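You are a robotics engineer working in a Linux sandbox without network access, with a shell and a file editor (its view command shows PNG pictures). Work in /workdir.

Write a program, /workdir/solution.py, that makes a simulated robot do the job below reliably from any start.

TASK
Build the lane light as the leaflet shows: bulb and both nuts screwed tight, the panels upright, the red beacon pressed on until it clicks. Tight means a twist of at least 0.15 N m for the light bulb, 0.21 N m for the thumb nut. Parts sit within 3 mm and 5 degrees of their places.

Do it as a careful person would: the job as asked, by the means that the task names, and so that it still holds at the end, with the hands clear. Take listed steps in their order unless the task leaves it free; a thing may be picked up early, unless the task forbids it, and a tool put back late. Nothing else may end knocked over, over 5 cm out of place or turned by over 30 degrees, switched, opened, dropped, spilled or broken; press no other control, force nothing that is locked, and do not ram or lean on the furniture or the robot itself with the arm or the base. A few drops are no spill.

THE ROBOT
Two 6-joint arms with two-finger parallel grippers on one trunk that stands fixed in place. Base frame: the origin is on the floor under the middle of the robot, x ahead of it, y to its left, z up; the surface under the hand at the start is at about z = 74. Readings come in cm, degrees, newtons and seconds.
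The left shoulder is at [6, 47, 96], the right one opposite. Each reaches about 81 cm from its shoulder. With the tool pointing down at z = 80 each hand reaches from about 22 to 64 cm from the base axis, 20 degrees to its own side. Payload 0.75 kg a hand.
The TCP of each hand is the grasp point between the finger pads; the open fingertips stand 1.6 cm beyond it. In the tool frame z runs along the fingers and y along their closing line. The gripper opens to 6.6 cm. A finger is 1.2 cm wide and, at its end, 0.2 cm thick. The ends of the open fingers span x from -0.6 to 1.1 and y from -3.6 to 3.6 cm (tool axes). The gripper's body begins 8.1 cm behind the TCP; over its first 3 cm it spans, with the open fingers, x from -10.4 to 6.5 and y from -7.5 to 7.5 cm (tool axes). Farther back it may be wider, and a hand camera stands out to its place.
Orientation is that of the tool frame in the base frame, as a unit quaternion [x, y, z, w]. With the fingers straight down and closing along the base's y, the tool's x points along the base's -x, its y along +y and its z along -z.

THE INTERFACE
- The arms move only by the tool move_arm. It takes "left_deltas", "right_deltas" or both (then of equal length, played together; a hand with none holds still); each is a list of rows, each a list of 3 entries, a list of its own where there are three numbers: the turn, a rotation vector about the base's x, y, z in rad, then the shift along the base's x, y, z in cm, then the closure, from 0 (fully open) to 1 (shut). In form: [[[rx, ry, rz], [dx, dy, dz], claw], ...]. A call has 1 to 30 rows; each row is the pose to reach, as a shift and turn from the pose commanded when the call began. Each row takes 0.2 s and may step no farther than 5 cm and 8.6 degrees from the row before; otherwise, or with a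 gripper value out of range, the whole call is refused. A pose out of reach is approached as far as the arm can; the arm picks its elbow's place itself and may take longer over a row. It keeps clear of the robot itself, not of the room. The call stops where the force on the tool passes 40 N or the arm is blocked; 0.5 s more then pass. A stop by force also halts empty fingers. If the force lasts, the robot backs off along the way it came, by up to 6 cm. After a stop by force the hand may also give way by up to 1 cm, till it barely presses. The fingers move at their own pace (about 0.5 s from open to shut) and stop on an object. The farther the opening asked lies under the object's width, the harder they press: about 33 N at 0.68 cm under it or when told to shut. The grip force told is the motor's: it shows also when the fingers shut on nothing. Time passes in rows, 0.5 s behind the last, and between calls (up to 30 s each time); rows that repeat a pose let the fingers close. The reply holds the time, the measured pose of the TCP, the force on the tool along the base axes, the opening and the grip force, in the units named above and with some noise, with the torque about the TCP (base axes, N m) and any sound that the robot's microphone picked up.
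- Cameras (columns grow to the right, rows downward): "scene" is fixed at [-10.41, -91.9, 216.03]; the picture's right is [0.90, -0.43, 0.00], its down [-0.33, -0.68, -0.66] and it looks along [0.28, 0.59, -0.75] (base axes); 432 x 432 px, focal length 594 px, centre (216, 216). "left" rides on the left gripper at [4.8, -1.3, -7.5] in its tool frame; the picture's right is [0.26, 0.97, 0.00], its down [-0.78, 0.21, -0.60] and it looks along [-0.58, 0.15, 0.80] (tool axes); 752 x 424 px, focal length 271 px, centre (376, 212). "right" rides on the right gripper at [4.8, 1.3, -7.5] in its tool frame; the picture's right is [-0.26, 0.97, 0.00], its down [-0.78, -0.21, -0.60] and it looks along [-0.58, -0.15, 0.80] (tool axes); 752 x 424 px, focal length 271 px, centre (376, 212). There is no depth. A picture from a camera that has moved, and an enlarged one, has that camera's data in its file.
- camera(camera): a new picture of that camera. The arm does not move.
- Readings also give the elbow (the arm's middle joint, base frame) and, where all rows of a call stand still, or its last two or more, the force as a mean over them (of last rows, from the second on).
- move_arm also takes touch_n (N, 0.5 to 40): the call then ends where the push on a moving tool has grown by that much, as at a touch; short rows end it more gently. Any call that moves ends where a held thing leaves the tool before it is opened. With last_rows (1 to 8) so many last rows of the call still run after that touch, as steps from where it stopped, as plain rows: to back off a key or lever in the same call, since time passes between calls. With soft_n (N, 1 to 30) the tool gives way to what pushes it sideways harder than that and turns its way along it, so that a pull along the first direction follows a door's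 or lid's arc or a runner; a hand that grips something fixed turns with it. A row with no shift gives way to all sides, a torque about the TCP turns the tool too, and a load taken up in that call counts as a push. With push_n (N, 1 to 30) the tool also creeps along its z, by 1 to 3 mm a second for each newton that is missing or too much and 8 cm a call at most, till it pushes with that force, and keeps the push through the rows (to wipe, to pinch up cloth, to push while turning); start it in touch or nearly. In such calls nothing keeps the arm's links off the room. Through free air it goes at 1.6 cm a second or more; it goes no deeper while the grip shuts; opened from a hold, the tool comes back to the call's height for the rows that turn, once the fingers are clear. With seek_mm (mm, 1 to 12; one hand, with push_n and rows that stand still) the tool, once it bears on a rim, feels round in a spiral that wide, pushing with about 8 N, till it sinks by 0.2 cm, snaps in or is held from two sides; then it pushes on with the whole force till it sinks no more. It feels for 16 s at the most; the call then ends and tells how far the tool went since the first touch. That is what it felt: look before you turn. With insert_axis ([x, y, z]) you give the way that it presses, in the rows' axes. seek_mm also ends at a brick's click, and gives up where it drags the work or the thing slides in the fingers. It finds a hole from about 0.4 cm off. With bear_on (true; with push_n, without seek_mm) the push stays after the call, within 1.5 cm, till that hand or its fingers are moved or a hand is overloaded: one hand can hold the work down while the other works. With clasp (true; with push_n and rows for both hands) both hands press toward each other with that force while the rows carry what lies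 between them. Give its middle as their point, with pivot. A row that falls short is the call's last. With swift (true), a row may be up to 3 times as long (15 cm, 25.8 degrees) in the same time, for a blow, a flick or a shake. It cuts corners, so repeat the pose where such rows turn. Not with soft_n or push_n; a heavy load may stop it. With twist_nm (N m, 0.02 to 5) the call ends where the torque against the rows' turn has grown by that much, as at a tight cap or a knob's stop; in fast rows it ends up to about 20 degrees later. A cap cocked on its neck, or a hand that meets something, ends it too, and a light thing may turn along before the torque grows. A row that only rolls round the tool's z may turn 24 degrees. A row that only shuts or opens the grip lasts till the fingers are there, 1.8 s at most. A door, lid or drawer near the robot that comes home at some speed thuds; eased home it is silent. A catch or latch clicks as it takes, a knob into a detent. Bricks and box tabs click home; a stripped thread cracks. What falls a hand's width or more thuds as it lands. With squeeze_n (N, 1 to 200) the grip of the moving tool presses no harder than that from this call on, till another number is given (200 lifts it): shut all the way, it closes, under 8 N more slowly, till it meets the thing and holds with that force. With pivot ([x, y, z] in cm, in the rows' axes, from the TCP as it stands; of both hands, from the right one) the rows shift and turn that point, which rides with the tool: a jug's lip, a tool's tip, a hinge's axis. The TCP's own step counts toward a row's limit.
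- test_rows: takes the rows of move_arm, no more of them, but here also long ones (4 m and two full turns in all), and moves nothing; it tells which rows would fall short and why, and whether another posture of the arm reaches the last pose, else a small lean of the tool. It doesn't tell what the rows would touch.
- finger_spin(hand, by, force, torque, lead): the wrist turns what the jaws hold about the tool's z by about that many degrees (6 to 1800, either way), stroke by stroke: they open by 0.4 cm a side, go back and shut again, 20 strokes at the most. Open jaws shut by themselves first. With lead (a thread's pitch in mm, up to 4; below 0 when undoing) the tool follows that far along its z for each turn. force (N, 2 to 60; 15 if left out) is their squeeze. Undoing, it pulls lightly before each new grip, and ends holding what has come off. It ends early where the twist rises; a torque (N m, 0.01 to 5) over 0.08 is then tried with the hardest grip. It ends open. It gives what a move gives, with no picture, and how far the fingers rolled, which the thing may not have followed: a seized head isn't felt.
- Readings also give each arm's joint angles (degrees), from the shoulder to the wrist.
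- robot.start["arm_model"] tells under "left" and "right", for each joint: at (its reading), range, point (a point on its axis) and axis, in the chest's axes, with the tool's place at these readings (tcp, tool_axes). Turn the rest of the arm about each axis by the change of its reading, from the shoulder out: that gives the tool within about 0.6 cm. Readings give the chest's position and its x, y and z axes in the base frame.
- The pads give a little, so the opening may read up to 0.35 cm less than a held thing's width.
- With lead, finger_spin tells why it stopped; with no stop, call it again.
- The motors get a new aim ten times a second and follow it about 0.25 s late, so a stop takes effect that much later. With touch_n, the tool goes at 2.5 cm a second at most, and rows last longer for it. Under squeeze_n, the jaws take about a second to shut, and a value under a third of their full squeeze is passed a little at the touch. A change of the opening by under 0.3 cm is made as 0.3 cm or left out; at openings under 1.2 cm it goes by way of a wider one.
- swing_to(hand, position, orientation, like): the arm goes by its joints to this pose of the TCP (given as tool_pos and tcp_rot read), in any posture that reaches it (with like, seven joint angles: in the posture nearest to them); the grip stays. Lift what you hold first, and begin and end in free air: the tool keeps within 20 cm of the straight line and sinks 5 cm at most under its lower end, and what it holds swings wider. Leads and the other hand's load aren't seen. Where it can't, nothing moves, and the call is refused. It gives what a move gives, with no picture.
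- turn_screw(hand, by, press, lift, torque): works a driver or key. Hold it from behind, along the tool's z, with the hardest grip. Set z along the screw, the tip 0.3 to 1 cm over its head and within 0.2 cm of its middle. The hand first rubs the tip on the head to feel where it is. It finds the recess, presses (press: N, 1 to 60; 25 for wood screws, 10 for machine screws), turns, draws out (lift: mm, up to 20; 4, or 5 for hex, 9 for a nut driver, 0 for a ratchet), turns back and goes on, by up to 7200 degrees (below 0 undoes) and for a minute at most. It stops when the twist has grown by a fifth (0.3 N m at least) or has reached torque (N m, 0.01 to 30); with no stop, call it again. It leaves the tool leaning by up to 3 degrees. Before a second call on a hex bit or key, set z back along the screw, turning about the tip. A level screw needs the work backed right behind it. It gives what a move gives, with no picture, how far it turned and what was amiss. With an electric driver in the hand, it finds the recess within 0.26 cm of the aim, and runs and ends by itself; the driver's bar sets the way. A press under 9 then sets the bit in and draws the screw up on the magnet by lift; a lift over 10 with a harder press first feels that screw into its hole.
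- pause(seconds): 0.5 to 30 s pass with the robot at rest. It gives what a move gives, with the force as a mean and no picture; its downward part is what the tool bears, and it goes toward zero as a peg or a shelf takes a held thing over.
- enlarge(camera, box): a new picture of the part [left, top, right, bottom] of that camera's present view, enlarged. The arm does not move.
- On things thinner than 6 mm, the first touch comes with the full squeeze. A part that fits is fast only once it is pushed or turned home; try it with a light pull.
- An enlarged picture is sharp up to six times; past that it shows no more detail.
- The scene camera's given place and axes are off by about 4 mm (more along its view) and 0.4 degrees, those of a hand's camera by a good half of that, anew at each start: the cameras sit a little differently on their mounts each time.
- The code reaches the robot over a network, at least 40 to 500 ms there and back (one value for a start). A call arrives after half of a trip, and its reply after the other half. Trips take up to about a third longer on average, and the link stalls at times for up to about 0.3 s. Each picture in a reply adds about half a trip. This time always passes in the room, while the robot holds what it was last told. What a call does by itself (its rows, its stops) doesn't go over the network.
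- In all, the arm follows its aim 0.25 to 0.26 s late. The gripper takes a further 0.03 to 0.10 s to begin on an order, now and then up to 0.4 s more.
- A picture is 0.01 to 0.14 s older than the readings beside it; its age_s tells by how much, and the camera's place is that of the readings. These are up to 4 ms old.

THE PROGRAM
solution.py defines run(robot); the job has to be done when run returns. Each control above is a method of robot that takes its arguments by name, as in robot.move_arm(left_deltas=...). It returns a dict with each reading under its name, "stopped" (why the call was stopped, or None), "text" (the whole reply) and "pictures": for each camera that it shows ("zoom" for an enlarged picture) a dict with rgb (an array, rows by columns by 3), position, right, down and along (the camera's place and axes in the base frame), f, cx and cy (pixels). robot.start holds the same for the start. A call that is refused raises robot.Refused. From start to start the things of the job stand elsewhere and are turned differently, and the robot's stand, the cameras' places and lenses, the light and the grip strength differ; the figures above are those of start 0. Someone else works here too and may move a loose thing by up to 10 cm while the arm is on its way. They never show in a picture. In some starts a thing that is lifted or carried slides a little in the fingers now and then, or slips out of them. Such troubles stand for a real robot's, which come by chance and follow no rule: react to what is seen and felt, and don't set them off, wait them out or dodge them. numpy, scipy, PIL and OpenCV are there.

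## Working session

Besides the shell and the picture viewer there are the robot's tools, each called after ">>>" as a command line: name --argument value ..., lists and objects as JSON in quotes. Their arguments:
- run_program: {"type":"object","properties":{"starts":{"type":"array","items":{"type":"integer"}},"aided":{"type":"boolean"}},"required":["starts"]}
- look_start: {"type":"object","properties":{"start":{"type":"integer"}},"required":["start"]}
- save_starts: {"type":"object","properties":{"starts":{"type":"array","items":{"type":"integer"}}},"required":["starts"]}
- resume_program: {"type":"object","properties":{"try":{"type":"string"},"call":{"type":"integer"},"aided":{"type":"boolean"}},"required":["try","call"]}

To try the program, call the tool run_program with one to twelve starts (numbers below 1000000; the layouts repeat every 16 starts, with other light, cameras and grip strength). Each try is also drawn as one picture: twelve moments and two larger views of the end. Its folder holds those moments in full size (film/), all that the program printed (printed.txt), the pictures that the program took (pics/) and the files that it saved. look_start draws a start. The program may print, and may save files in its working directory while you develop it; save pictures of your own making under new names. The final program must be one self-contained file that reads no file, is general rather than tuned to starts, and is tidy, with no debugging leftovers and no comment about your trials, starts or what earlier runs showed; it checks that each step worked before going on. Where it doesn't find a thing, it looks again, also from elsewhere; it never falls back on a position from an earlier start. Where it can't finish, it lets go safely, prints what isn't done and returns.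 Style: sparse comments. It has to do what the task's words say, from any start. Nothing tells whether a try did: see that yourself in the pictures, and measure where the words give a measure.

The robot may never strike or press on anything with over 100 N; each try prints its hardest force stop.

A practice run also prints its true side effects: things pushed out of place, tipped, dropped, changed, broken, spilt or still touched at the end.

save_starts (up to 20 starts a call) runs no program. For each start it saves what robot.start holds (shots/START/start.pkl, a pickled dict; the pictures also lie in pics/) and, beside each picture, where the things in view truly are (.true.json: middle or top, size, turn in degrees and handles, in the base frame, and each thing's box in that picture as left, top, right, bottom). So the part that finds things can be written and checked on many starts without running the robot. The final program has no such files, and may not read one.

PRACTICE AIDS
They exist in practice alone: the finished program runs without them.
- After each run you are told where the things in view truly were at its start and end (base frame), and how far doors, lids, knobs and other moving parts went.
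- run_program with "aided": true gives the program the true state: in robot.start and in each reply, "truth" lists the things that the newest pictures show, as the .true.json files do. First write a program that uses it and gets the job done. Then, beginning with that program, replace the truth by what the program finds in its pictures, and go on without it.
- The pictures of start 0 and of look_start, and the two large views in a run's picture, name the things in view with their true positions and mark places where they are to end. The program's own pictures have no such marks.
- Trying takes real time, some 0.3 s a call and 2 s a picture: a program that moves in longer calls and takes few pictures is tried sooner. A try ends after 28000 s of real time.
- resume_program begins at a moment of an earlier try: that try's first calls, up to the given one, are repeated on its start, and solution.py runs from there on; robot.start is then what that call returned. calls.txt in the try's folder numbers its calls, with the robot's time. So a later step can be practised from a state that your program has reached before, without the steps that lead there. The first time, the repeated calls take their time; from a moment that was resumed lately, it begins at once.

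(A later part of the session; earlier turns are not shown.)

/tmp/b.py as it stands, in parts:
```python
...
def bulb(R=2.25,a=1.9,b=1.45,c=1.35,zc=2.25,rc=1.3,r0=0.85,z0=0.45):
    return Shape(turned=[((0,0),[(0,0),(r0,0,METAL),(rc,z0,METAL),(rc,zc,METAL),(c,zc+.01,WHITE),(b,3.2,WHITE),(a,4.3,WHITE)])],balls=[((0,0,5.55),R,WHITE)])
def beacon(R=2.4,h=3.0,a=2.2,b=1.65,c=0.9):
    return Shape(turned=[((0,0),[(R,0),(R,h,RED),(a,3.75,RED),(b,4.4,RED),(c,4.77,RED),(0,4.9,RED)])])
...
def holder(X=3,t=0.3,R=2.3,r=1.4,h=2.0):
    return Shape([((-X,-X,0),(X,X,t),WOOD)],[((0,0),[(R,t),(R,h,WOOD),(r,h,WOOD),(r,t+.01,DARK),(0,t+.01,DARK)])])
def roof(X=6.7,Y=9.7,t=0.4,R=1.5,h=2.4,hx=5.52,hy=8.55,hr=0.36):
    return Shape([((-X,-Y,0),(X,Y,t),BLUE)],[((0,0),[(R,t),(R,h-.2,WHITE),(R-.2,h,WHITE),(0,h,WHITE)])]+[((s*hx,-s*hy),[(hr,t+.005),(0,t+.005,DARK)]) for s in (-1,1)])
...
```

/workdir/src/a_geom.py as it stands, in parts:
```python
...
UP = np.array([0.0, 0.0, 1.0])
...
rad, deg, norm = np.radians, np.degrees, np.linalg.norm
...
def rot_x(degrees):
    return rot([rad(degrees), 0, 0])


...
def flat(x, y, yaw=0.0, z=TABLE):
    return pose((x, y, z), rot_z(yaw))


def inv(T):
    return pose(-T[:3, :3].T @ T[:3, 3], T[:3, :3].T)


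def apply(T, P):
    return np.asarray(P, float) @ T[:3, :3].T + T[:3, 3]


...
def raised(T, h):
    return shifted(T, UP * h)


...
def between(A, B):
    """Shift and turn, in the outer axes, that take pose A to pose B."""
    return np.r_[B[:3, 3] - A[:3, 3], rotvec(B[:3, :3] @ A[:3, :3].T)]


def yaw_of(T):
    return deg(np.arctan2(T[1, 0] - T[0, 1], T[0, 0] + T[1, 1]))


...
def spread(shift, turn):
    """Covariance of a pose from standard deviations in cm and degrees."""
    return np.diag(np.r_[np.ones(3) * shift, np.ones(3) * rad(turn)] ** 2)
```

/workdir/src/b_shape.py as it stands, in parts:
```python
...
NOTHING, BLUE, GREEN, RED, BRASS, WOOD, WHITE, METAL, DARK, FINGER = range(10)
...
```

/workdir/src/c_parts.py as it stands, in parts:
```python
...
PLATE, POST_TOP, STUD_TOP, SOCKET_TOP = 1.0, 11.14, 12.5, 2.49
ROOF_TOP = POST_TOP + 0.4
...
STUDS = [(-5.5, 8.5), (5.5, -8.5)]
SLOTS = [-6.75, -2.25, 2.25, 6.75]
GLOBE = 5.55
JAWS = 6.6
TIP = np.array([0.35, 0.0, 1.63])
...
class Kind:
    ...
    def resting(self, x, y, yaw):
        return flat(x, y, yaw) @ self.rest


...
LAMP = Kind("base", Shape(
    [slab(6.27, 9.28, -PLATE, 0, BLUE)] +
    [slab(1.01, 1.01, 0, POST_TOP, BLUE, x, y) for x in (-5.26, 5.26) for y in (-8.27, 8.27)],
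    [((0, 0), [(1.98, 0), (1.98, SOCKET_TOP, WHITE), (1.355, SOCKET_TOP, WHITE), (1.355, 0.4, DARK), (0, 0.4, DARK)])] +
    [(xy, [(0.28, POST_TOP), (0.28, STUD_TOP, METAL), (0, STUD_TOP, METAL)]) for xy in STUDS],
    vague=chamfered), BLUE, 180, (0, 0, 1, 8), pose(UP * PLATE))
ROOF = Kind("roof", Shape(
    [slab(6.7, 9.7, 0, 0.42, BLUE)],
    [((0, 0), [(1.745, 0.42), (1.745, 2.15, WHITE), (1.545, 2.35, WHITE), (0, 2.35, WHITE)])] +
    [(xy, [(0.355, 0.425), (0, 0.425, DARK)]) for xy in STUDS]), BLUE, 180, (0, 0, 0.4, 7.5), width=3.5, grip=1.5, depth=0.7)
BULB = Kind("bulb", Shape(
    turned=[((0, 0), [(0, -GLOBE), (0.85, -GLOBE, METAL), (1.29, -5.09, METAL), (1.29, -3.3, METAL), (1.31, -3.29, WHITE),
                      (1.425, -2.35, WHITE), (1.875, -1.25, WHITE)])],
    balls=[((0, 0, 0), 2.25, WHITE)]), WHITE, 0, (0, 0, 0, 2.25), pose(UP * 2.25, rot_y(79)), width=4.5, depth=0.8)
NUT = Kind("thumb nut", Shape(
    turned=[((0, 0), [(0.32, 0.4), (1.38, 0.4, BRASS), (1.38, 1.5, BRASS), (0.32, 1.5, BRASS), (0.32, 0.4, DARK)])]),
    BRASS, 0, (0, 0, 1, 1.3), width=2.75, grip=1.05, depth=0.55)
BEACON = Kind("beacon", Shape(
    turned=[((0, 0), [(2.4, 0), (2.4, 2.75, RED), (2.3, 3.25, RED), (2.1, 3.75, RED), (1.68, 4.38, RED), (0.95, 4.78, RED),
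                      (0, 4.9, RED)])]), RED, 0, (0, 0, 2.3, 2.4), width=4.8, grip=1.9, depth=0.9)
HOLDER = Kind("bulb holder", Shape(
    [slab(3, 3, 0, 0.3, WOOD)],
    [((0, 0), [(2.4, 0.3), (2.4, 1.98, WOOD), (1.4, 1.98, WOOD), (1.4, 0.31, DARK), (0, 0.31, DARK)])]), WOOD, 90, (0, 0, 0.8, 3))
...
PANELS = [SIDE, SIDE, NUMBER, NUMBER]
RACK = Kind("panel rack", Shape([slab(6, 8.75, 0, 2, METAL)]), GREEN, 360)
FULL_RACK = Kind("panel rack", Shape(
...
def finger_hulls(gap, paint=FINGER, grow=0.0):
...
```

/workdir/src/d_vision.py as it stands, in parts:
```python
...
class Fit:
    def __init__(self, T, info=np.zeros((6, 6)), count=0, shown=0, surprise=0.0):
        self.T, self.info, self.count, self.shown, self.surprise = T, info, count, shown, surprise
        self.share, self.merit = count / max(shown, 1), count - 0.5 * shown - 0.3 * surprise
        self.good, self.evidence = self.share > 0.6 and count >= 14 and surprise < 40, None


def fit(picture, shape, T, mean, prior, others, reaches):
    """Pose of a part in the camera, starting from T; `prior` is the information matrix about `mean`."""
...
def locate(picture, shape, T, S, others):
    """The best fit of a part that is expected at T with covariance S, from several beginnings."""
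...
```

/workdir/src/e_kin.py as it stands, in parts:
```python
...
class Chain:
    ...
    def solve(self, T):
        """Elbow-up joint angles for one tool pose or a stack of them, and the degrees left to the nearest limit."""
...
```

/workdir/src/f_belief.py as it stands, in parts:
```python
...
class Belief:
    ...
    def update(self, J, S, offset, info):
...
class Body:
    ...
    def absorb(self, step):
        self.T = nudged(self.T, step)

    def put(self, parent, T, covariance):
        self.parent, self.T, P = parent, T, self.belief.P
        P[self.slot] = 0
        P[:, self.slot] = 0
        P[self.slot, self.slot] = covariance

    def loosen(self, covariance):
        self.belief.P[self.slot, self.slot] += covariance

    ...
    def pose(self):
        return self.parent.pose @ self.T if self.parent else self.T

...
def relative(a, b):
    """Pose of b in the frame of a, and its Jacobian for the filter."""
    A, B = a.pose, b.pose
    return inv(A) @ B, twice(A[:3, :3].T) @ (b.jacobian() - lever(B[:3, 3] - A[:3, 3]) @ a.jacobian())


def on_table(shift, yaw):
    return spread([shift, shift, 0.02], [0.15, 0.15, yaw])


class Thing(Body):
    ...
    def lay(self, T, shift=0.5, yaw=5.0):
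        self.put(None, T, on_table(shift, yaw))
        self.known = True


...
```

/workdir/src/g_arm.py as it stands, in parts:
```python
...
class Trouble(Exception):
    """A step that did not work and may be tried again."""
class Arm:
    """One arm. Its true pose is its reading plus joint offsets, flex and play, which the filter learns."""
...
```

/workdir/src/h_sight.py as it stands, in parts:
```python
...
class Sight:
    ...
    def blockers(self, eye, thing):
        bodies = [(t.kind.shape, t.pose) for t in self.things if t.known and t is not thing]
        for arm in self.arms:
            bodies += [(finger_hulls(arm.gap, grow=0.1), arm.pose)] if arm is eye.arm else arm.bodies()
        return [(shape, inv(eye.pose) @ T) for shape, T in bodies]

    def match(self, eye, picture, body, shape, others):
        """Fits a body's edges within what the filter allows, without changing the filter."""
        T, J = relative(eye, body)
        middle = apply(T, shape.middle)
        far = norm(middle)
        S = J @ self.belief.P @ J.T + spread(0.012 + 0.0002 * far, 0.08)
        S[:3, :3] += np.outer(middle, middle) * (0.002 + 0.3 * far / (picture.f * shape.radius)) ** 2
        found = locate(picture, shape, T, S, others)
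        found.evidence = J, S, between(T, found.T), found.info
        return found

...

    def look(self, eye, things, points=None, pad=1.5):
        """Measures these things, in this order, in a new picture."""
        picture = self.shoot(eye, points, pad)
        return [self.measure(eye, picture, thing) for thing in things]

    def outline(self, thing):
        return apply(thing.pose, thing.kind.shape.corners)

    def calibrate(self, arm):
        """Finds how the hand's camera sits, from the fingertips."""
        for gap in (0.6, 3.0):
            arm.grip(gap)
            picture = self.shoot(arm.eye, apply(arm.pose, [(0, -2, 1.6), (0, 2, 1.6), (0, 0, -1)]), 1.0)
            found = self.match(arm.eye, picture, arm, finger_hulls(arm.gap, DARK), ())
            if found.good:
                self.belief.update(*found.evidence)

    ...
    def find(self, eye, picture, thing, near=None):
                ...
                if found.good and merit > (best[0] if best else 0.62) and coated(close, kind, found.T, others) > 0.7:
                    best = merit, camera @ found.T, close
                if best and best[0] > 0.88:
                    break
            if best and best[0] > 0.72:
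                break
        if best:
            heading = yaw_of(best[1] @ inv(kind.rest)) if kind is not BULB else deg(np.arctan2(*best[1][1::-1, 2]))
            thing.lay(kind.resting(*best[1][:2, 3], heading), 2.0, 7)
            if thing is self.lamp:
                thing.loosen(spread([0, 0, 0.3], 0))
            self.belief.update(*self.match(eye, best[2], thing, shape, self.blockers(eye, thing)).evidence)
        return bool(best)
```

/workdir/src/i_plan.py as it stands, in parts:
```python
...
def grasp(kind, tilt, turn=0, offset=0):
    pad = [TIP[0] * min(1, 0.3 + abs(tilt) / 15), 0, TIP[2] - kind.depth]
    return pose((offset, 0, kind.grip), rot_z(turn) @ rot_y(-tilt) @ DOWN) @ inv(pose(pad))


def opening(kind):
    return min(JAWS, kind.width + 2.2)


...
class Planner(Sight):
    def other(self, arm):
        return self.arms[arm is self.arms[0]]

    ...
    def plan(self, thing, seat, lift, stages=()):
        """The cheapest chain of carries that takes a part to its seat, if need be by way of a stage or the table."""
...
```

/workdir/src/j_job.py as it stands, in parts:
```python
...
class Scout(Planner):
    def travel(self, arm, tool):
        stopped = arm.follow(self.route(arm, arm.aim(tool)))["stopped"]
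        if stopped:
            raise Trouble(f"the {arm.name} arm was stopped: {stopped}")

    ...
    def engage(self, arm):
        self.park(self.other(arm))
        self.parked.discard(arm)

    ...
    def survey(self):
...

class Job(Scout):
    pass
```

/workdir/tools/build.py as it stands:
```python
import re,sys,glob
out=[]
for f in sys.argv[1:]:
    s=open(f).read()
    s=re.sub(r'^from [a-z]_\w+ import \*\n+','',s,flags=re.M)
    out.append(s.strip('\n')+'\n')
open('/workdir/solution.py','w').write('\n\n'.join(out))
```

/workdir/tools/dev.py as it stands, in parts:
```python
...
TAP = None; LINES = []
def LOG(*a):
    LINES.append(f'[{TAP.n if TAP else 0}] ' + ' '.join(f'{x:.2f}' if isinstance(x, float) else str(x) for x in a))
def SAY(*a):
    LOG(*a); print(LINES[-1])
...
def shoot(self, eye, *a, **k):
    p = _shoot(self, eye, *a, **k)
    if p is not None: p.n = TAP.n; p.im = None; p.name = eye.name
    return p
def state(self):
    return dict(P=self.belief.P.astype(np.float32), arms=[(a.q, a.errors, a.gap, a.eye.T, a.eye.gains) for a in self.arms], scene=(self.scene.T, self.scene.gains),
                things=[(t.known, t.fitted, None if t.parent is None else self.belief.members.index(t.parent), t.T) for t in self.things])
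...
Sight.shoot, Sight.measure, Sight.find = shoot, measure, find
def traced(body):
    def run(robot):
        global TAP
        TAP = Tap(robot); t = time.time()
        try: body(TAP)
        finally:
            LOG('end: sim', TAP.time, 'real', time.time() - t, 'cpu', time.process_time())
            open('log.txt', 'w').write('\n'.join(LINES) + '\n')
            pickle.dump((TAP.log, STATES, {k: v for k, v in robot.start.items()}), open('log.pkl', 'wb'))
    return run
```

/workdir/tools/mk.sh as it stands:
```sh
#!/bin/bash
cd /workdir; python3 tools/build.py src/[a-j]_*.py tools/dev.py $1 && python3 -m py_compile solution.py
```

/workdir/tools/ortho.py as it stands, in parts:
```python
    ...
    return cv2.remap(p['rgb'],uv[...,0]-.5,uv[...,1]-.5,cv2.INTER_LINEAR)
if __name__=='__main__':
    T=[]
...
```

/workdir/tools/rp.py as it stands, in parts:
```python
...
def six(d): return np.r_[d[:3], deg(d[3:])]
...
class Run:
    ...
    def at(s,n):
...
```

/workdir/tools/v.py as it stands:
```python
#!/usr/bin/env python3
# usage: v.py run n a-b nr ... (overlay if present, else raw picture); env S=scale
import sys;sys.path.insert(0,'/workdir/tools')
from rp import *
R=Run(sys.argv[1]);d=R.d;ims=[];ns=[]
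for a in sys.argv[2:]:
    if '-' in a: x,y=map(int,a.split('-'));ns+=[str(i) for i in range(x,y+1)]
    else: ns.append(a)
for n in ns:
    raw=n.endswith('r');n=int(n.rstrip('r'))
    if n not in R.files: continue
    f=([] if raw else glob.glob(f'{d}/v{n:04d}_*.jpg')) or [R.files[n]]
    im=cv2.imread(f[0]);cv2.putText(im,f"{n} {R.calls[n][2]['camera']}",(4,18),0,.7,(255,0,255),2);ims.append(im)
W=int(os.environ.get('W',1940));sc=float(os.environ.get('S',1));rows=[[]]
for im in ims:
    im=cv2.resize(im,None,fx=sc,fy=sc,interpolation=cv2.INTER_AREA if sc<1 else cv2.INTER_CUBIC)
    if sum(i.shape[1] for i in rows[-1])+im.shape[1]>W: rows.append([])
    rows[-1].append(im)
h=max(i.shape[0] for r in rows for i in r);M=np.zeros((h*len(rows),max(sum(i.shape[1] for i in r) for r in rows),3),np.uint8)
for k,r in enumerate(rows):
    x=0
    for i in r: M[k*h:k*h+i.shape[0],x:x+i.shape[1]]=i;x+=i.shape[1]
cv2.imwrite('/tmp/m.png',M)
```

View /tmp/m.png

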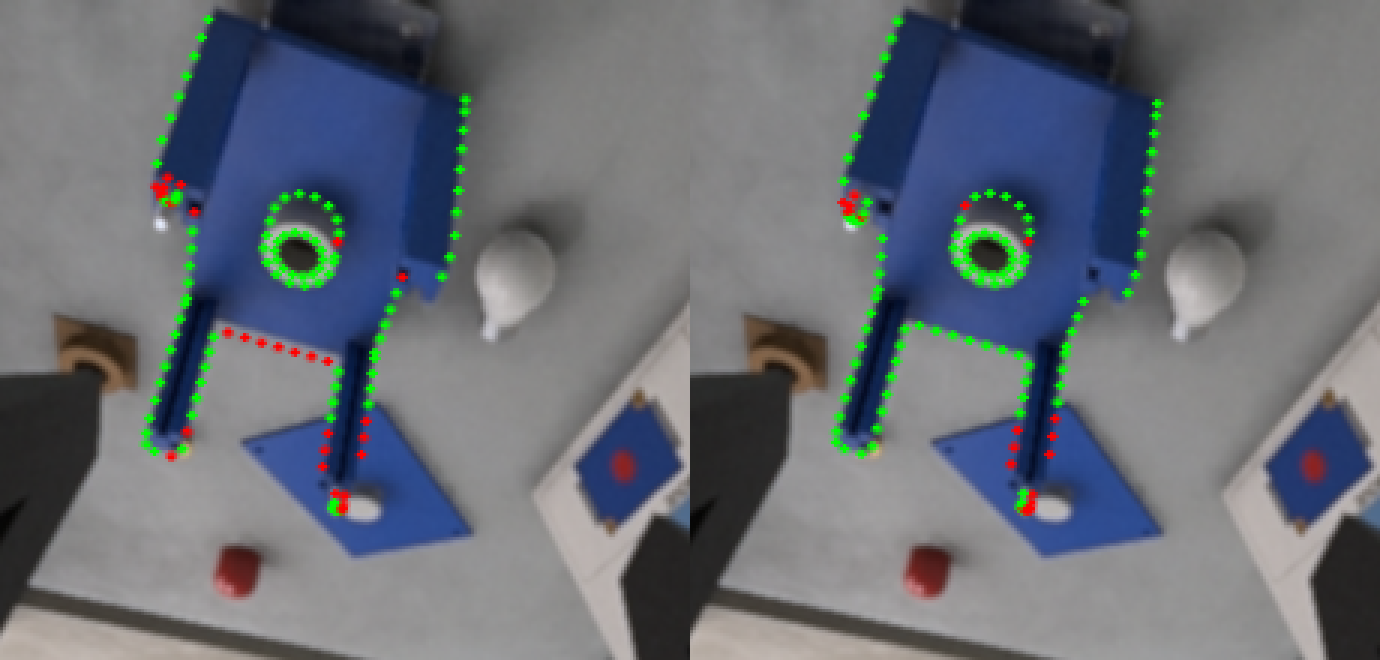

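```bash
cd /workdir && cat > /tmp/t2.py <<'E'
import sys;sys.path.insert(0,'/workdir/tools')
from rp import *
R=Run('008/0')
for n in (27,28):
    j,eye,_=R.at(27);pic=R.at(n)[2]
    T,J=relative(eye,j.lamp);P=j.belief.P;S=J@P@J.T+spread(.02,.08)
    others=j.blockers(eye,j.lamp);prior=np.linalg.inv(S)
    best=locate(pic,LAMP.shape,T,S,others)
    f=fit(pic,LAMP.shape,best.T,T,prior/100,others,(14,10,6,4,2.5))
    d=between(T,f.T);print(n,best.count,f.count,f.shown,six(d),d@prior@d,'meas sd',six(np.sqrt(np.diag(np.linalg.inv(f.info)))))
    Sm=S+np.linalg.inv(f.info);print('nis',d@np.linalg.solve(Sm,d))
    st=P@J.T@np.linalg.solve(Sm,d);z=st/np.sqrt(np.diag(P)+1e-12)
    for nm,m in (('arm',j.arms[0]),('eye',eye),('lamp',j.lamp),('scene',j.scene)):print(nm,z[m.slot],st[m.slot])
    print('lamp sd',six(np.sqrt(np.diag(P))[j.lamp.slot]))
    print('camera in lamp',inv(f.T)[:3,3],inv(T)[:3,3],pic.f,pic.centre)
E
python3 /tmp/t2.py
```

```text
27 98 107 128 [-1.42 -1.1   0.1   3.87 -1.99  1.53] 33.95130789116017 meas sd [0.05 0.11 0.21 0.42 0.27 0.47]
nis 23.900870855627982
arm [-2.57  0.24  0.06  1.36 -1.01  0.48  0.    0.24  0.06 -0.09  0.    0.   -0.51  0.03  0.01  0.16 -0.14  0.05] [-1.54  0.15  0.07  2.3  -1.11  0.87  0.    0.02  0.02 -0.03  0.    0.   -0.06  0.    0.    0.03 -0.02  0.01]
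eye [ 0.19 -0.11  0.1  -0.12 -0.25 -0.09] [ 0. -0.  0. -0. -0. -0.]
lamp [ 0.59 -2.31  0.4   0.69  0.1  -1.  ] [ 0.29 -1.07  0.12  0.    0.   -0.01]
scene [-0.24 -1.04  0.02 -0.41  0.32 -1.05] [-0.12 -0.49  0.01 -0.    0.   -0.01]
lamp sd [0.49 0.46 0.3  0.14 0.13 0.34]
camera in lamp [  0.01 -32.91  40.73] [ -0.34 -30.35  41.84] 270.7 [376. 212.]
28 170 208 243 [-1.43 -1.08  0.09  4.46 -1.86  1.51] 46.47401018524801 meas sd [0.02 0.03 0.07 0.2  0.09 0.14]
nis 42.25238539886241
arm [-3.76  0.56  0.33  2.02 -1.39  0.04  0.    0.56  0.31 -0.13  0.01  0.   -0.75  0.07  0.03  0.24 -0.19  0.  ] [-2.25  0.34  0.36  3.44 -1.53  0.08  0.    0.06  0.09 -0.04  0.    0.   -0.09  0.01  0.    0.05 -0.03  0.  ]
eye [ 0.31 -0.11  0.15 -0.13 -0.38 -0.08] [ 0.01 -0.    0.   -0.   -0.   -0.  ]
lamp [ 0.87 -3.59  0.76  1.1   0.15 -1.43] [ 0.43 -1.66  0.23  0.    0.   -0.01]
scene [-0.31 -1.66  0.03 -0.65  0.47 -1.52] [-0.16 -0.78  0.01 -0.    0.   -0.01]
lamp sd [0.49 0.46 0.3  0.14 0.13 0.34]
camera in lamp [  0.04 -33.33  40.37] [ -0.34 -30.35  41.84] 618.6 [432.8 484.4]
```

```bash
cd /workdir && python3 - <<'E'
import re
s=open('src/h_sight.py').read()
a=s.index('    def match(');b=s.index('    def look(')
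s=s[:a]+'''    def expected(self, eye, picture, body, shape):
        T, J = relative(eye, body)
        middle = apply(T, shape.middle)
        far = norm(middle)
        S = J @ self.belief.P @ J.T + spread(0.012 + 0.0002 * far, 0.08)
        S[:3, :3] += np.outer(middle, middle) * (0.002 + 0.3 * far / (picture.f * shape.radius)) ** 2
        return T, J, S

    def match(self, eye, picture, body, shape, others, widen=1.0):
        """Fits a body's edges within what the filter allows, without changing the filter."""
        T, _, S = self.expected(eye, picture, body, shape)
        return locate(picture, shape, T, S * widen ** 2, others)

    def learn(self, eye, picture, body, shape, found):
        T, J, S = self.expected(eye, picture, body, shape)
        self.belief.update(J, S, between(T, found.T), found.info)

    def measure(self, eye, picture, thing):
        if picture is None:
            return Fit(None)
        shape, others = thing.kind.shape, self.blockers(eye, thing)
        found = self.match(eye, picture, thing, shape, others)
        if thing is self.lamp and found.share < 0.85 and found.shown > 60:
            wider = self.match(eye, picture, thing, shape, others, 4)
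            if wider.good and wider.count > 1.1 * found.count:
                self.belief.P *= 4
                found = wider
        if found.good:
            self.learn(eye, picture, thing, shape, found)
        return found

'''+s[b:]
s=s.replace('''            found = self.match(arm.eye, picture, arm, finger_hulls(arm.gap, DARK), ())
            if found.good:
                self.belief.update(*found.evidence)''','''            fingers = finger_hulls(arm.gap, DARK)
            found = self.match(arm.eye, picture, arm, fingers, ())
            if found.good:
                self.learn(arm.eye, picture, arm, fingers, found)''')
s=s.replace('''            thing.lay(kind.resting(*best[1][:2, 3], heading), 2.0, 7)
            if thing is self.lamp:
                thing.loosen(spread([0, 0, 0.3], 0))
            self.belief.update(*self.match(eye, best[2], thing, shape, self.blockers(eye, thing)).evidence)''','''            thing.lay(kind.resting(*best[1][:2, 3], heading), 0.8, 7)
            found = self.match(eye, best[2], thing, shape, self.blockers(eye, thing))
            thing.loosen(spread([20, 20, 0.15 * (thing is self.lamp)], [0, 0, 20]))
            self.learn(eye, best[2], thing, shape, found)''')
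open('src/h_sight.py','w').write(s)
s=open('src/d_vision.py').read()
s=s.replace("self.good, self.evidence = self.share > 0.6 and count >= 14 and surprise < 40, None","self.good = self.share > 0.6 and count >= 14 and surprise < 40")
open('src/d_vision.py','w').write(s)
E
cat > /tmp/pl.py <<'E'
import sys;sys.path.insert(0,'/workdir/tools')
from rp import *
C={0:(46.8,20.5),1:(52,16),2:(51.6,7),3:(46.3,-5.9),4:(47,10.3),5:(52,15),6:(52,16),7:(41.2,26.6),8:(42,11),9:(52,15),10:(47,14),11:(52,1),12:(47,17),13:(42,6),14:(47,12),15:(51.4,18.8)}
class Fake:
    def __init__(s,n): s.start=pickle.load(open(f'/workdir/shots/{n}/start.pkl','rb'))
def truth(n):
    out={}
    for f in glob.glob(f'/workdir/shots/{n}/pics/*.true.json'):
        for t in json.load(open(f))['things']: out[(t['name'],tuple(t['centre']))]=t
    return list(out.values())
def world(n):
    j=Job(Fake(n));j.lamp.lay(LAMP.resting(*C[n],0));nuts=list(j.nuts)
    for t in truth(n):
        x,y,_=t['centre'];nm=t['name']
        if nm=='lamp roof': j.roof.lay(ROOF.resting(x,y,t['yaw']-90))
        if nm=='light bulb': j.bulb.lay(BULB.resting(x,y,(n*67)%360))
        if nm=='thumb nut': nuts.pop().lay(NUT.resting(x,y,0))
        if nm=='red beacon': j.beacon.lay(BEACON.resting(x,y,0))
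        if nm=='bulb holder': j.holder.lay(HOLDER.resting(x,y,t['yaw']))
        if nm=='panel rack':
            j.rack.lay(RACK.resting(x,y,t['yaw']))
            for part,yy in zip(j.panels,SLOTS): part.put(j.rack,pose((0,yy,.5),rot_x(3)),np.zeros((6,6)));part.known=True
    places=np.array([t.pose[:2,3] for t in j.things[:8] if t.known]);j.bench=places.min(0)-1,places.max(0)
    return j
def show(c):
    if c is None: return 'NONE'
    return ' + '.join(f"{k.arm.name[0]} tilt{deg(np.arccos(-k.grasp[2,2])):.0f} ({k.cost:.1f})"+(f" ->{k.end[:2,3].round()}" if k is not c[-1] else '') for k in c)
if __name__=='__main__':
  for n in map(int,sys.argv[1:]):
    j=world(n);L=j.lamp.pose;print('start',n,[t.kind.name for t in j.things if not t.known])
    jobs=[(j.bulb,L@pose((0,0,0.5+GLOBE)),4,[j.holder.pose@pose((0,0,.3+GLOBE))]),
      (j.panels[0],L@pose((0,-8.38,0)),12,()),(j.panels[1],L@pose((0,8.38,0)),12,()),
      (j.panels[2],L@flat(5.38,0,90,0),12,()),(j.panels[3],L@flat(-5.38,0,90,0),12,()),
      (j.roof,L@pose((0,0,POST_TOP)),3,()),*[(k,L@pose((*xy,ROOF_TOP)),3,()) for k,xy in zip(j.nuts,STUDS)],(j.beacon,L@pose((0,0,ROOF_TOP)),4,())]
    for t,seat,lift,st in jobs:
        if not t.known: continue
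        t0=time.time();c=j.plan(t,seat,lift,st);print('  ',t.kind.name,t.pose[:2,3].round(),show(c),f'{time.time()-t0:.1f}s')
        t.put(None,seat,np.zeros((6,6)))
E
cp /tmp/pl.py tools/pl.py; timeout 550 python3 tools/pl.py 0 3
```

```text
start 0 []
   bulb [59. 18.] l tilt78 (14.4) ->[57. 42.] + l tilt24 (5.0) 3.1s
   side panel [34. 39.] l tilt0 (2.1) 0.0s
   side panel [38. 42.] l tilt0 (1.8) 0.0s
   number panel [42. 44.] l tilt0 (2.1) 0.0s
   number panel [45. 47.] l tilt0 (1.9) 0.0s
   roof [56. -8.] r tilt24 (3.9) ->[51. -3.] + l tilt30 (4.4) 0.3s
   thumb nut [33. 27.] l tilt12 (3.2) 0.2s
   thumb nut [39. -7.] l tilt24 (3.6) 0.0s
   beacon [ 47. -26.] r tilt6 (2.2) ->[42. -3.] + l tilt18 (2.6) 0.6s
start 3 []
   bulb [32.  1.] r tilt24 (5.3) 0.3s
   side panel [47. 26.] NONE 0.0s
   side panel [51. 24.] l tilt24 (3.7) 0.0s
   number panel [55. 22.] l tilt48 (8.6) 0.0s
   number panel [60. 20.] l tilt42 (8.2) 0.0s
   roof [ 66. -33.] NONE 2.3s
   thumb nut [ 52. -39.] r tilt12 (3.0) 0.0s
   thumb nut [ 35. -12.] r tilt24 (4.4) 0.2s
   beacon [ 36. -35.] r tilt6 (2.5) 0.0s
```

```bash
cd /workdir && (timeout 550 python3 tools/pl.py 1 2 4 5 6 7 8 > /tmp/a.txt & timeout 550 python3 tools/pl.py 9 10 11 12 13 14 15 > /tmp/b.txt; wait); cat /tmp/a.txt /tmp/b.txt | sed 's/thumb //; s/ panel//; s/ [0-9.]*s$//; s/tilt//g' | tr -s ' ' | awk '/^start/{printf "\n%s:", $0; next}{printf " |%s",$0}'
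```

```text
start 1 ['panel rack', 'side', 'side panel', 'number panel', 'number panel']: | bulb [62. 21.] NONE | roof [ 65. -15.] NONE | nut [41. 4.] l 18 (4.1) | nut [34. 12.] l 24 (3.9) | beacon [ 47. -16.] r 12 (2.6) ->[37. 4.] + l 12 (2.2)
start 2 ['panel rack', 'side', 'side panel', 'number panel', 'number panel']: | bulb [30. -4.] l 24 (6.2) | roof [ 54. -20.] r 42 (5.2) | nut [ 32. -20.] r 0 (2.3) ->[30. -1.] + l 6 (2.3) | nut [38. 1.] r 36 (5.0) | beacon [ 51. -36.] r 42 (5.1)
start 4 []: | bulb [30. 8.] l 48 (7.4) | side [37. 34.] l 24 (4.0) | side [42. 34.] l 0 (1.9) | number [46. 34.] l 18 (3.3) | number [51. 34.] l 0 (2.0) | roof [ 52. -19.] r 42 (5.8) | nut [ 43. -38.] r 6 (2.8) ->[29. 6.] + l 6 (2.1) | nut [29. -2.] l 24 (3.7) | beacon [ 31. -25.] r 42 (5.3)
start 5 []: | bulb [36. 18.] l 54 (9.3) | side [37. 37.] l 24 (3.7) | side [42. 36.] l 0 (2.0) | number [46. 36.] l 24 (4.1) | number [51. 36.] l 0 (2.1) | roof [ 65. -10.] NONE | nut [ 51. -21.] r 0 (2.2) ->[ 33. -13.] + l 30 (4.4) | nut [33. 9.] l 24 (4.2) | beacon [50. -3.] r 24 (3.1) ->[36. 5.] + l 12 (2.2)
start 6 []: | bulb [ 60. -25.] r 78 (11.6) ->[38. -5.] + l 18 (2.8) | side [53. 40.] l 24 (3.4) | side [57. 41.] l 0 (2.0) | number [61. 42.] l 24 (4.0) | number [66. 43.] l 12 (2.8) | roof [60. -8.] NONE | nut [ 43. -28.] r 6 (3.1) ->[35. 4.] + l 6 (2.2) | nut [43. 4.] l 36 (5.7) | beacon [ 35. -20.] r 12 (3.1) ->[38. 4.] + l 12 (2.3)
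start 7 ['bulb holder']: | bulb [52. 24.] l 66 (8.0) ->[33. 6.] + l 24 (4.6) | side [36. 50.] l 0 (1.9) | side [41. 49.] l 6 (1.8) | number [45. 47.] l 0 (2.0) | number [49. 45.] l 6 (1.9) | roof [51. -1.] l 30 (3.8) | nut [ 39. -26.] r 0 (2.4) ->[30. 0.] + l 0 (2.2) | nut [30. 29.] l 30 (4.8) | beacon [ 50. -15.] r 6 (2.2) ->[33. 0.] + l 0 (1.9)
start 8 []: | bulb [ 39. -15.] r 36 (4.7) ->[ 28. -10.] + l 12 (2.8) | side [36. 38.] l 12 (2.9) | side [40. 37.] l 6 (2.1) | number [45. 36.] l 6 (2.4) | number [49. 35.] l 0 (2.0) | roof [ 52. -14.] r 36 (4.3) | nut [32. 1.] l 30 (4.7) | nut [ 36. -24.] r 24 (4.1) | beacon [ 34. -39.] r 36 (4.6)
start 9 []: | bulb [ 31. -12.] r 30 (5.7) ->[38. -5.] + l 18 (2.8) | side [44. 42.] l 24 (3.7) | side [48. 40.] l 0 (1.9) | number [52. 38.] l 24 (4.2) | number [55. 35.] l 0 (2.1) | roof [ 54. -12.] NONE | nut [34. 12.] l 0 (2.2) | nut [ 32. -23.] r 0 (2.7) ->[31. 3.] + l 24 (4.1) | beacon [ 40. -20.] r 12 (2.8) ->[34. 6.] + l 6 (2.0)
start 10 ['panel rack', 'side', 'side panel', 'number panel', 'number panel']: | bulb [ 38. -20.] r 30 (4.1) ->[33. -5.] + l 6 (2.4) | roof [ 53. -10.] r 48 (6.8) | nut [25. -9.] l 12 (2.6) | nut [37. 7.] l 30 (5.4) | beacon [ 57. -29.] r 48 (6.8)
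start 11 []: | bulb [36. -3.] l 54 (9.7) | side [43. 24.] NONE | side [47. 25.] l 18 (2.8) | number [51. 27.] NONE | number [56. 29.] l 18 (3.3) | roof [ 60. -38.] r 30 (3.9) | nut [ 32. -24.] r 36 (5.5) | nut [ 55. -17.] r 24 (4.0) | beacon [ 40. -28.] r 30 (3.8)
start 12 []: | bulb [35. 6.] l 78 (14.5) | side [49. 37.] l 12 (2.4) | side [53. 37.] l 0 (1.9) | number [58. 37.] l 6 (2.5) | number [62. 37.] l 0 (2.5) | roof [48. -7.] l 36 (5.2) | nut [ 32. -17.] r 6 (2.9) ->[32. 3.] + l 0 (2.4) | nut [37. 20.] l 30 (5.4) | beacon [ 46. -29.] r 6 (2.1) ->[44. -6.] + l 24 (3.8)
start 13 []: | bulb [30. 9.] l 24 (5.9) | side [41. 25.] l 24 (4.4) | side [45. 26.] l 0 (1.8) | number [50. 28.] l 12 (2.7) | number [54. 29.] l 0 (1.9) | roof [ 49. -20.] r 24 (3.1) | nut [ 25. -33.] r 36 (5.9) | nut [ 24. -26.] r 18 (3.7) | beacon [ 34. -31.] r 24 (3.5)
start 14 []: | bulb [31. 30.] l 24 (5.6) | side [41. 35.] l 18 (3.5) | side [46. 36.] l 0 (1.9) | number [50. 37.] l 12 (2.9) | number [55. 38.] l 0 (2.0) | roof [ 53. -12.] r 42 (5.9) | nut [ 34. -22.] r 12 (3.4) ->[31. 5.] + l 6 (2.7) | nut [ 34. -32.] r 36 (5.4) | beacon [ 41. -33.] r 48 (6.1)
start 15 ['panel rack', 'side', 'side panel', 'number panel', 'number panel']: | bulb [65. 10.] NONE | roof [ 67. -16.] NONE | nut [ 34. -30.] r 0 (2.3) ->[ 34. -10.] + l 24 (3.5) | nut [46. 5.] l 36 (6.5) | beacon [ 47. -21.] r 0 (1.8) ->[ 37. -10.] + l 24 (3.3)
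```

```bash
cd /workdir
python3 - <<'E'
s=open('/workdir/src/j_job.py').read()
s=s[:s.index('\n\nclass Job')]
open('/workdir/src/j_scout.py','w').write(s)
E
rm src/j_job.py
cat > src/k_hand.py <<'E'
from j_scout import *


# ---------------------------------------------------------------- taking and leaving parts

def within(across, height, lean, yaw):
    return np.r_[across, across, height, rad([lean, lean, yaw])]


class Handler(Scout):
    def confirm(self, arm, thing):
        """Checks with the hand's camera that a thing still lies where it was."""
        if thing.parent is None:
            thing.loosen(on_table(0.15, 1.0))
        if not self.look(arm.eye, [thing], self.outline(thing))[0].good:
            raise Trouble(f"the {thing.kind.name} is not where it was")

    def watch(self, arm, target, points, slip=1.0):
        """Measures the held part and its target, from its own hand and from the other one."""
        thing = arm.held
        thing.loosen(spread([0.15 * slip, 0.02 * slip, 0.15 * slip], [0.3 * slip, 2.0 * slip, 0.3 * slip]))
        fits = self.look(arm.eye, [thing, target], np.vstack([self.outline(thing), points]))
        fits += self.look(self.other(arm).eye, [target, thing], points, 3.0)
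        return fits

    def pick(self, thing, carry):
        arm, kind, way = carry.arm, thing.kind, inv(thing.pose) @ carry.start @ carry.grasp
        goal = lambda height: raised(thing.pose @ way, height)
        self.engage(arm)
        arm.claw = 1 - opening(kind) / JAWS
        clear = kind.shape.corners[:, 2].max() - kind.grip + kind.depth
        self.travel(arm, goal(clear + 3))
        self.confirm(arm, thing)
        arm.straight(goal(clear + 0.7))
        self.confirm(arm, thing)
        arm.settle(goal(clear + 0.3), TIP, within(0.15, 0.4, 1.5, 1.5))
        arm.straight(goal(0.15))
        self.confirm(arm, thing)
        arm.settle(goal(0), TIP, within(0.1, 0.15, 1.5, 1.5))
        arm.grip(0)
        if not -0.45 < arm.gap - kind.width < 0.25:
            raise Trouble(f"the {kind.name} was not gripped")
        T = inv(arm.pose) @ thing.pose @ inv(thing.pose @ way) @ carry.start if False else inv(arm.pose) @ thing.pose @ way @ inv(carry.grasp)
        T[1, 3] = -(T[:3, :3] @ (UP * kind.grip))[1]
        thing.put(arm, T, spread([0.2, 0.05, 0.2], [1.5, 3, 1.5]))
        arm.held = thing
        arm.straight(raised(arm.pose, 4))
        if not self.look(arm.eye, [thing], self.outline(thing))[0].good:
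            raise Trouble(f"the {kind.name} did not come along")

    def present(self, arm, target, seat, depth, tip, tolerance):
        """Brings the held part over its seat on the target, `depth` short of home."""
        thing = arm.held
        goal = lambda height: raised(target.pose @ seat, depth + height) @ inv(thing.T)
        points = lambda: apply(raised(target.pose @ seat, depth), tip)
        point = lambda: apply(thing.T, np.mean(tip, 0))
        self.travel(arm, goal(3))
        self.look(arm.eye, [target])
        self.watch(arm, target, points())
        arm.straight(goal(1.0))
        for _ in range(5):
            self.watch(arm, target, points(), 0.2)
            if np.abs(between(arm.pose @ pose(point()), goal(0.4) @ pose(point())) / tolerance).max() < 1:
                break
            arm.settle(goal(0.4), point(), 0.7 * tolerance)
        return goal

    def release(self, arm, parent, T, covariance):
        thing, arm.held = arm.held, None
        thing.put(parent, T, covariance)
        arm.grip(opening(thing.kind))


class Job(Handler):
    pass
E
sed -i 's/T = inv(arm.pose) @ thing.pose @ inv(thing.pose @ way) @ carry.start if False else /T = /' src/k_hand.py
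sed -i 's/\[a-j\]_/[a-z]_/' tools/mk.sh
python3 - <<'E'
s=open('/workdir/tools/dev.py').read()
s=s.replace('def traced(body):','''def CHECK(j, name, **extra):
    st = state(j); st['P'] = j.belief.P
    st['more'] = [(a.slack, a.claw, a.read, None if a.held is None else j.things.index(a.held), a in j.parked) for a in j.arms]
    st['bench'] = j.bench; st['extra'] = extra
    st['attrs'] = {k: v for k, v in vars(j).items() if k.startswith('m_')}
    start = {k: v for k, v in TAP.start.items() if k != 'pictures'}
    start['pictures'] = TAP.start['pictures']; st['start'] = start; st['n'] = TAP.n
    pickle.dump(st, open(f'ck_{name}.pkl', 'wb')); SAY('CHECK', name, f't={TAP.time:.0f}')
def RESUME(robot, path):
    st = pickle.load(open('/workdir/runs/' + path, 'rb')); now = robot.start
    robot.start = st['start']; robot.n = st['n']; j = Job(robot); j.belief.P = st['P']; j.bench = st['bench']
    for a, (q, e, gap, T, g), (sl, cl, rd, held, parked) in zip(j.arms, st['arms'], st['more']):
        a.q, a.errors, a.gap, a.eye.T, a.eye.gains, a.slack, a.claw, a.read = q, e, gap, T, g, sl, cl, rd; a.absorb(0)
        a.held = None if held is None else j.things[held]
        if parked: j.parked.add(a)
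    j.scene.T, j.scene.gains = st['scene']
    for t, (k, f, p, T) in zip(j.things, st['things']): t.known, t.fitted, t.parent, t.T = k, f, None if p is None else j.belief.members[p], T
    vars(j).update(st['attrs'])
    return j, st['extra']
_straight, _settle, _grip, _send = Arm.straight, Arm.settle, Arm.grip, Arm.send
def straight(self, goal, *a, **k):
    r = _straight(self, goal, *a, **k); LOG('  straight', self.name, six(between(goal, self.pose)), 'F', self.force); return r
def settle(self, goal, point, *a, **k):
    n = TAP.n; e = lambda: six(between(goal @ pose(point), self.pose @ pose(point))); b = e()
    r = _settle(self, goal, point, *a, **k); LOG('  settle', self.name, r, TAP.n - n, b, '->', e()); return r
def grip(self, *a, **k):
    r = _grip(self, *a, **k); LOG('  grip', self.name, a, 'gap', self.gap, r[self.name + '_grip_force']); return r
Arm.straight, Arm.settle, Arm.grip = straight, settle, grip
def SHOT(j, eye, points=None, pad=2.):
    return j.shoot(eye, points, pad)
def SHOW(c): return ' + '.join(f"{k.arm.name} tilt{deg(np.arccos(-k.grasp[2,2])):.0f} ({k.cost:.1f}) ->{k.end[:3,3].round()}" for k in c) if c else None
def traced(body):''')
s=s.replace('''        try: body(TAP)
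''','''        try: body(TAP)
        except Exception:
            import traceback; SAY(traceback.format_exc()[-900:])
''')
open('/workdir/tools/dev.py','w').write(s)
E
cat > /tmp/x2.py <<'E'
@traced
def run(robot):
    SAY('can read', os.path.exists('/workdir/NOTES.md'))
    j=Job(robot)
    j.survey(); CHECK(j,'survey')
    L=j.lamp.pose; SAY('lamp',L[:3,3],yaw_of(L))
    seat=L@pose((0,0,0.5+GLOBE))
    c=j.plan(j.bulb,seat,4); SAY(SHOW(c))
    k=c[0]; arm=k.arm
    j.pick(j.bulb,k); SAY('in hand',six(between(inv(k.grasp),j.bulb.T))); CHECK(j,'held',end=k.end)
    seat=inv(j.lamp.pose)@k.end
    goal=j.present(arm,j.lamp,seat,SOCKET_TOP-0.5,[(0,0,-GLOBE)],within(.1,.3,1.,5.))
    CHECK(j,'over',seat=seat)
E
tools/mk.sh /tmp/x2.py
```

```text
(no output)
```

>>> run_program --starts '[13]'

```text
start 13: the program ran to its end; ended at 113 s after 79 calls; force stops 0; side effects: none; picture: runs/009_start13/film.png
truly, at the start (base frame, cm): side panel middle [40.8, 25.1, 79.9], turned -73.0 degrees; number panel middle [49.4, 27.7, 79.9], turned -73.0 degrees; side panel middle [45.1, 26.4, 79.9], turned -73.0 degrees; number panel middle [53.7, 29.0, 79.9], turned -73.0 degrees; lamp roof middle [48.9, -20.3, 75.2], turned -78.0 degrees; light bulb middle [30.5, 9.1, 75.9], turned 146.0 degrees; thumb nut middle [23.9, -26.0, 74.7], turned 112.0 degrees; thumb nut middle [25.0, -33.3, 74.7], turned 106.0 degrees; red beacon middle [33.8, -30.7, 76.4], turned -69.0 degrees; bulb holder middle [28.0, -15.0, 75.0], turned -90.0 degrees; panel rack middle [47.5, 27.1, 75.0], turned -73.0 degrees
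truly, at the end (base frame, cm): side panel middle [40.8, 25.1, 79.9], turned -73.0 degrees; number panel middle [49.4, 27.7, 79.9], turned -73.0 degrees; side panel middle [45.1, 26.4, 79.9], turned -73.0 degrees; number panel middle [53.7, 29.0, 79.9], turned -73.0 degrees; lamp roof middle [48.9, -20.3, 75.2], turned -78.0 degrees; light bulb middle [30.5, 9.1, 75.9], turned 146.0 degrees; thumb nut middle [23.9, -26.0, 74.7], turned 112.0 degrees; thumb nut middle [25.0, -33.3, 74.7], turned 106.0 degrees; red beacon middle [33.8, -30.7, 76.4], turned -69.0 degrees; leaflet middle [71.6, 15.4, 87.3], turned -94.0 degrees; panel rack middle [47.5, 27.1, 75.0], turned -73.0 degrees; bulb holder middle [28.0, -15.0, 75.0], turned -90.0 degrees
[0] can read True
[79] Traceback (most recent call last):
  File "solution.py", line 1425, in run
    try: body(TAP)
         ~~~~^^^^^
  File "solution.py", line 1439, in run
    j.survey(); CHECK(j,'survey')
    ~~~~~~~~^^
  File "solution.py", line 1252, in survey
    self.search(self.things[:8])
    ~~~~~~~~~~~^^^^^^^^^^^^^^^^^
  File "solution.py", line 1246, in search
    raise Trouble("did not find the " + ", ".join(thing.kind.name for thing in missing))
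<run_path>.Trouble: did not find the panel rack
```

```bash
cd /workdir && cut -c1-150 runs/009_start13/log.txt | head -30; S=0.6 tools/v.py 009/13 10-45
```

```text
[0] can read True
[1]   grip left (0.6,) gap 0.62 0.00
[3]   grip left (3.0,) gap 3.00 0.00
[7]   grip right (0.6,) gap 0.70 0.10
[9]   grip right (3.0,) gap 3.00 0.00
[15]   find scene base True 2 pics 1.2s [41.31  3.59 75.02] -0.22
[17]   find scene panel rack False 2 pics 2.0s  
[18]   find scene bulb holder True 1 pics 0.3s [ 28.   -14.76  74.  ] -0.32
[19]   find scene roof True 1 pics 0.3s [ 48.77 -19.91  74.  ] 11.97
[20]   find scene beacon True 1 pics 0.4s [ 33.75 -30.27  74.  ] -0.02
[21]   find scene bulb True 1 pics 0.4s [30.13  7.83 76.25] -107.01
[22]   find scene thumb nut True 1 pics 0.3s [ 24.94 -32.78  74.  ] 0.00
[23]   find scene thumb nut True 1 pics 0.4s [ 23.86 -25.47  74.  ] -0.00
[25]     see right base ok 110/117 [-0.94  1.    0.78  1.32  1.43 -0.02] 0.2s
[29]   find right panel rack False 4 pics 7.5s  
[33]   find scene panel rack False 3 pics 2.9s  
[35]     see right base NO 0/0 [0. 0. 0. 0. 0. 0.] 0.0s
[37]   find right panel rack False 2 pics 1.8s  
[41]   find scene panel rack False 3 pics 3.0s  
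[44]     see left base ok 82/95 [-0.56  1.04  0.53  1.99 -2.86 -1.51] 1.0s
[46]   find left panel rack False 2 pics 3.4s  
[51]   find scene panel rack False 4 pics 4.3s  
[53]     see left base NO 11/13 [ 0.09 -0.09 -0.19  0.03  0.11  0.06] 0.5s
[57]   find left panel rack False 4 pics 4.9s  
[62]   find scene panel rack False 4 pics 4.3s  
[64]     see left base ok 152/157 [-0.22  0.05 -0.75  1.17  0.15 -1.11] 0.2s
[67]   find left panel rack False 3 pics 5.8s  
[71]   find scene panel rack False 3 pics 2.8s  
[73]     see left base ok 65/65 [-0.01 -0.    0.    0.    0.07  0.18] 0.2s
[76]   find left panel rack False 3 pics 2.3s  
```

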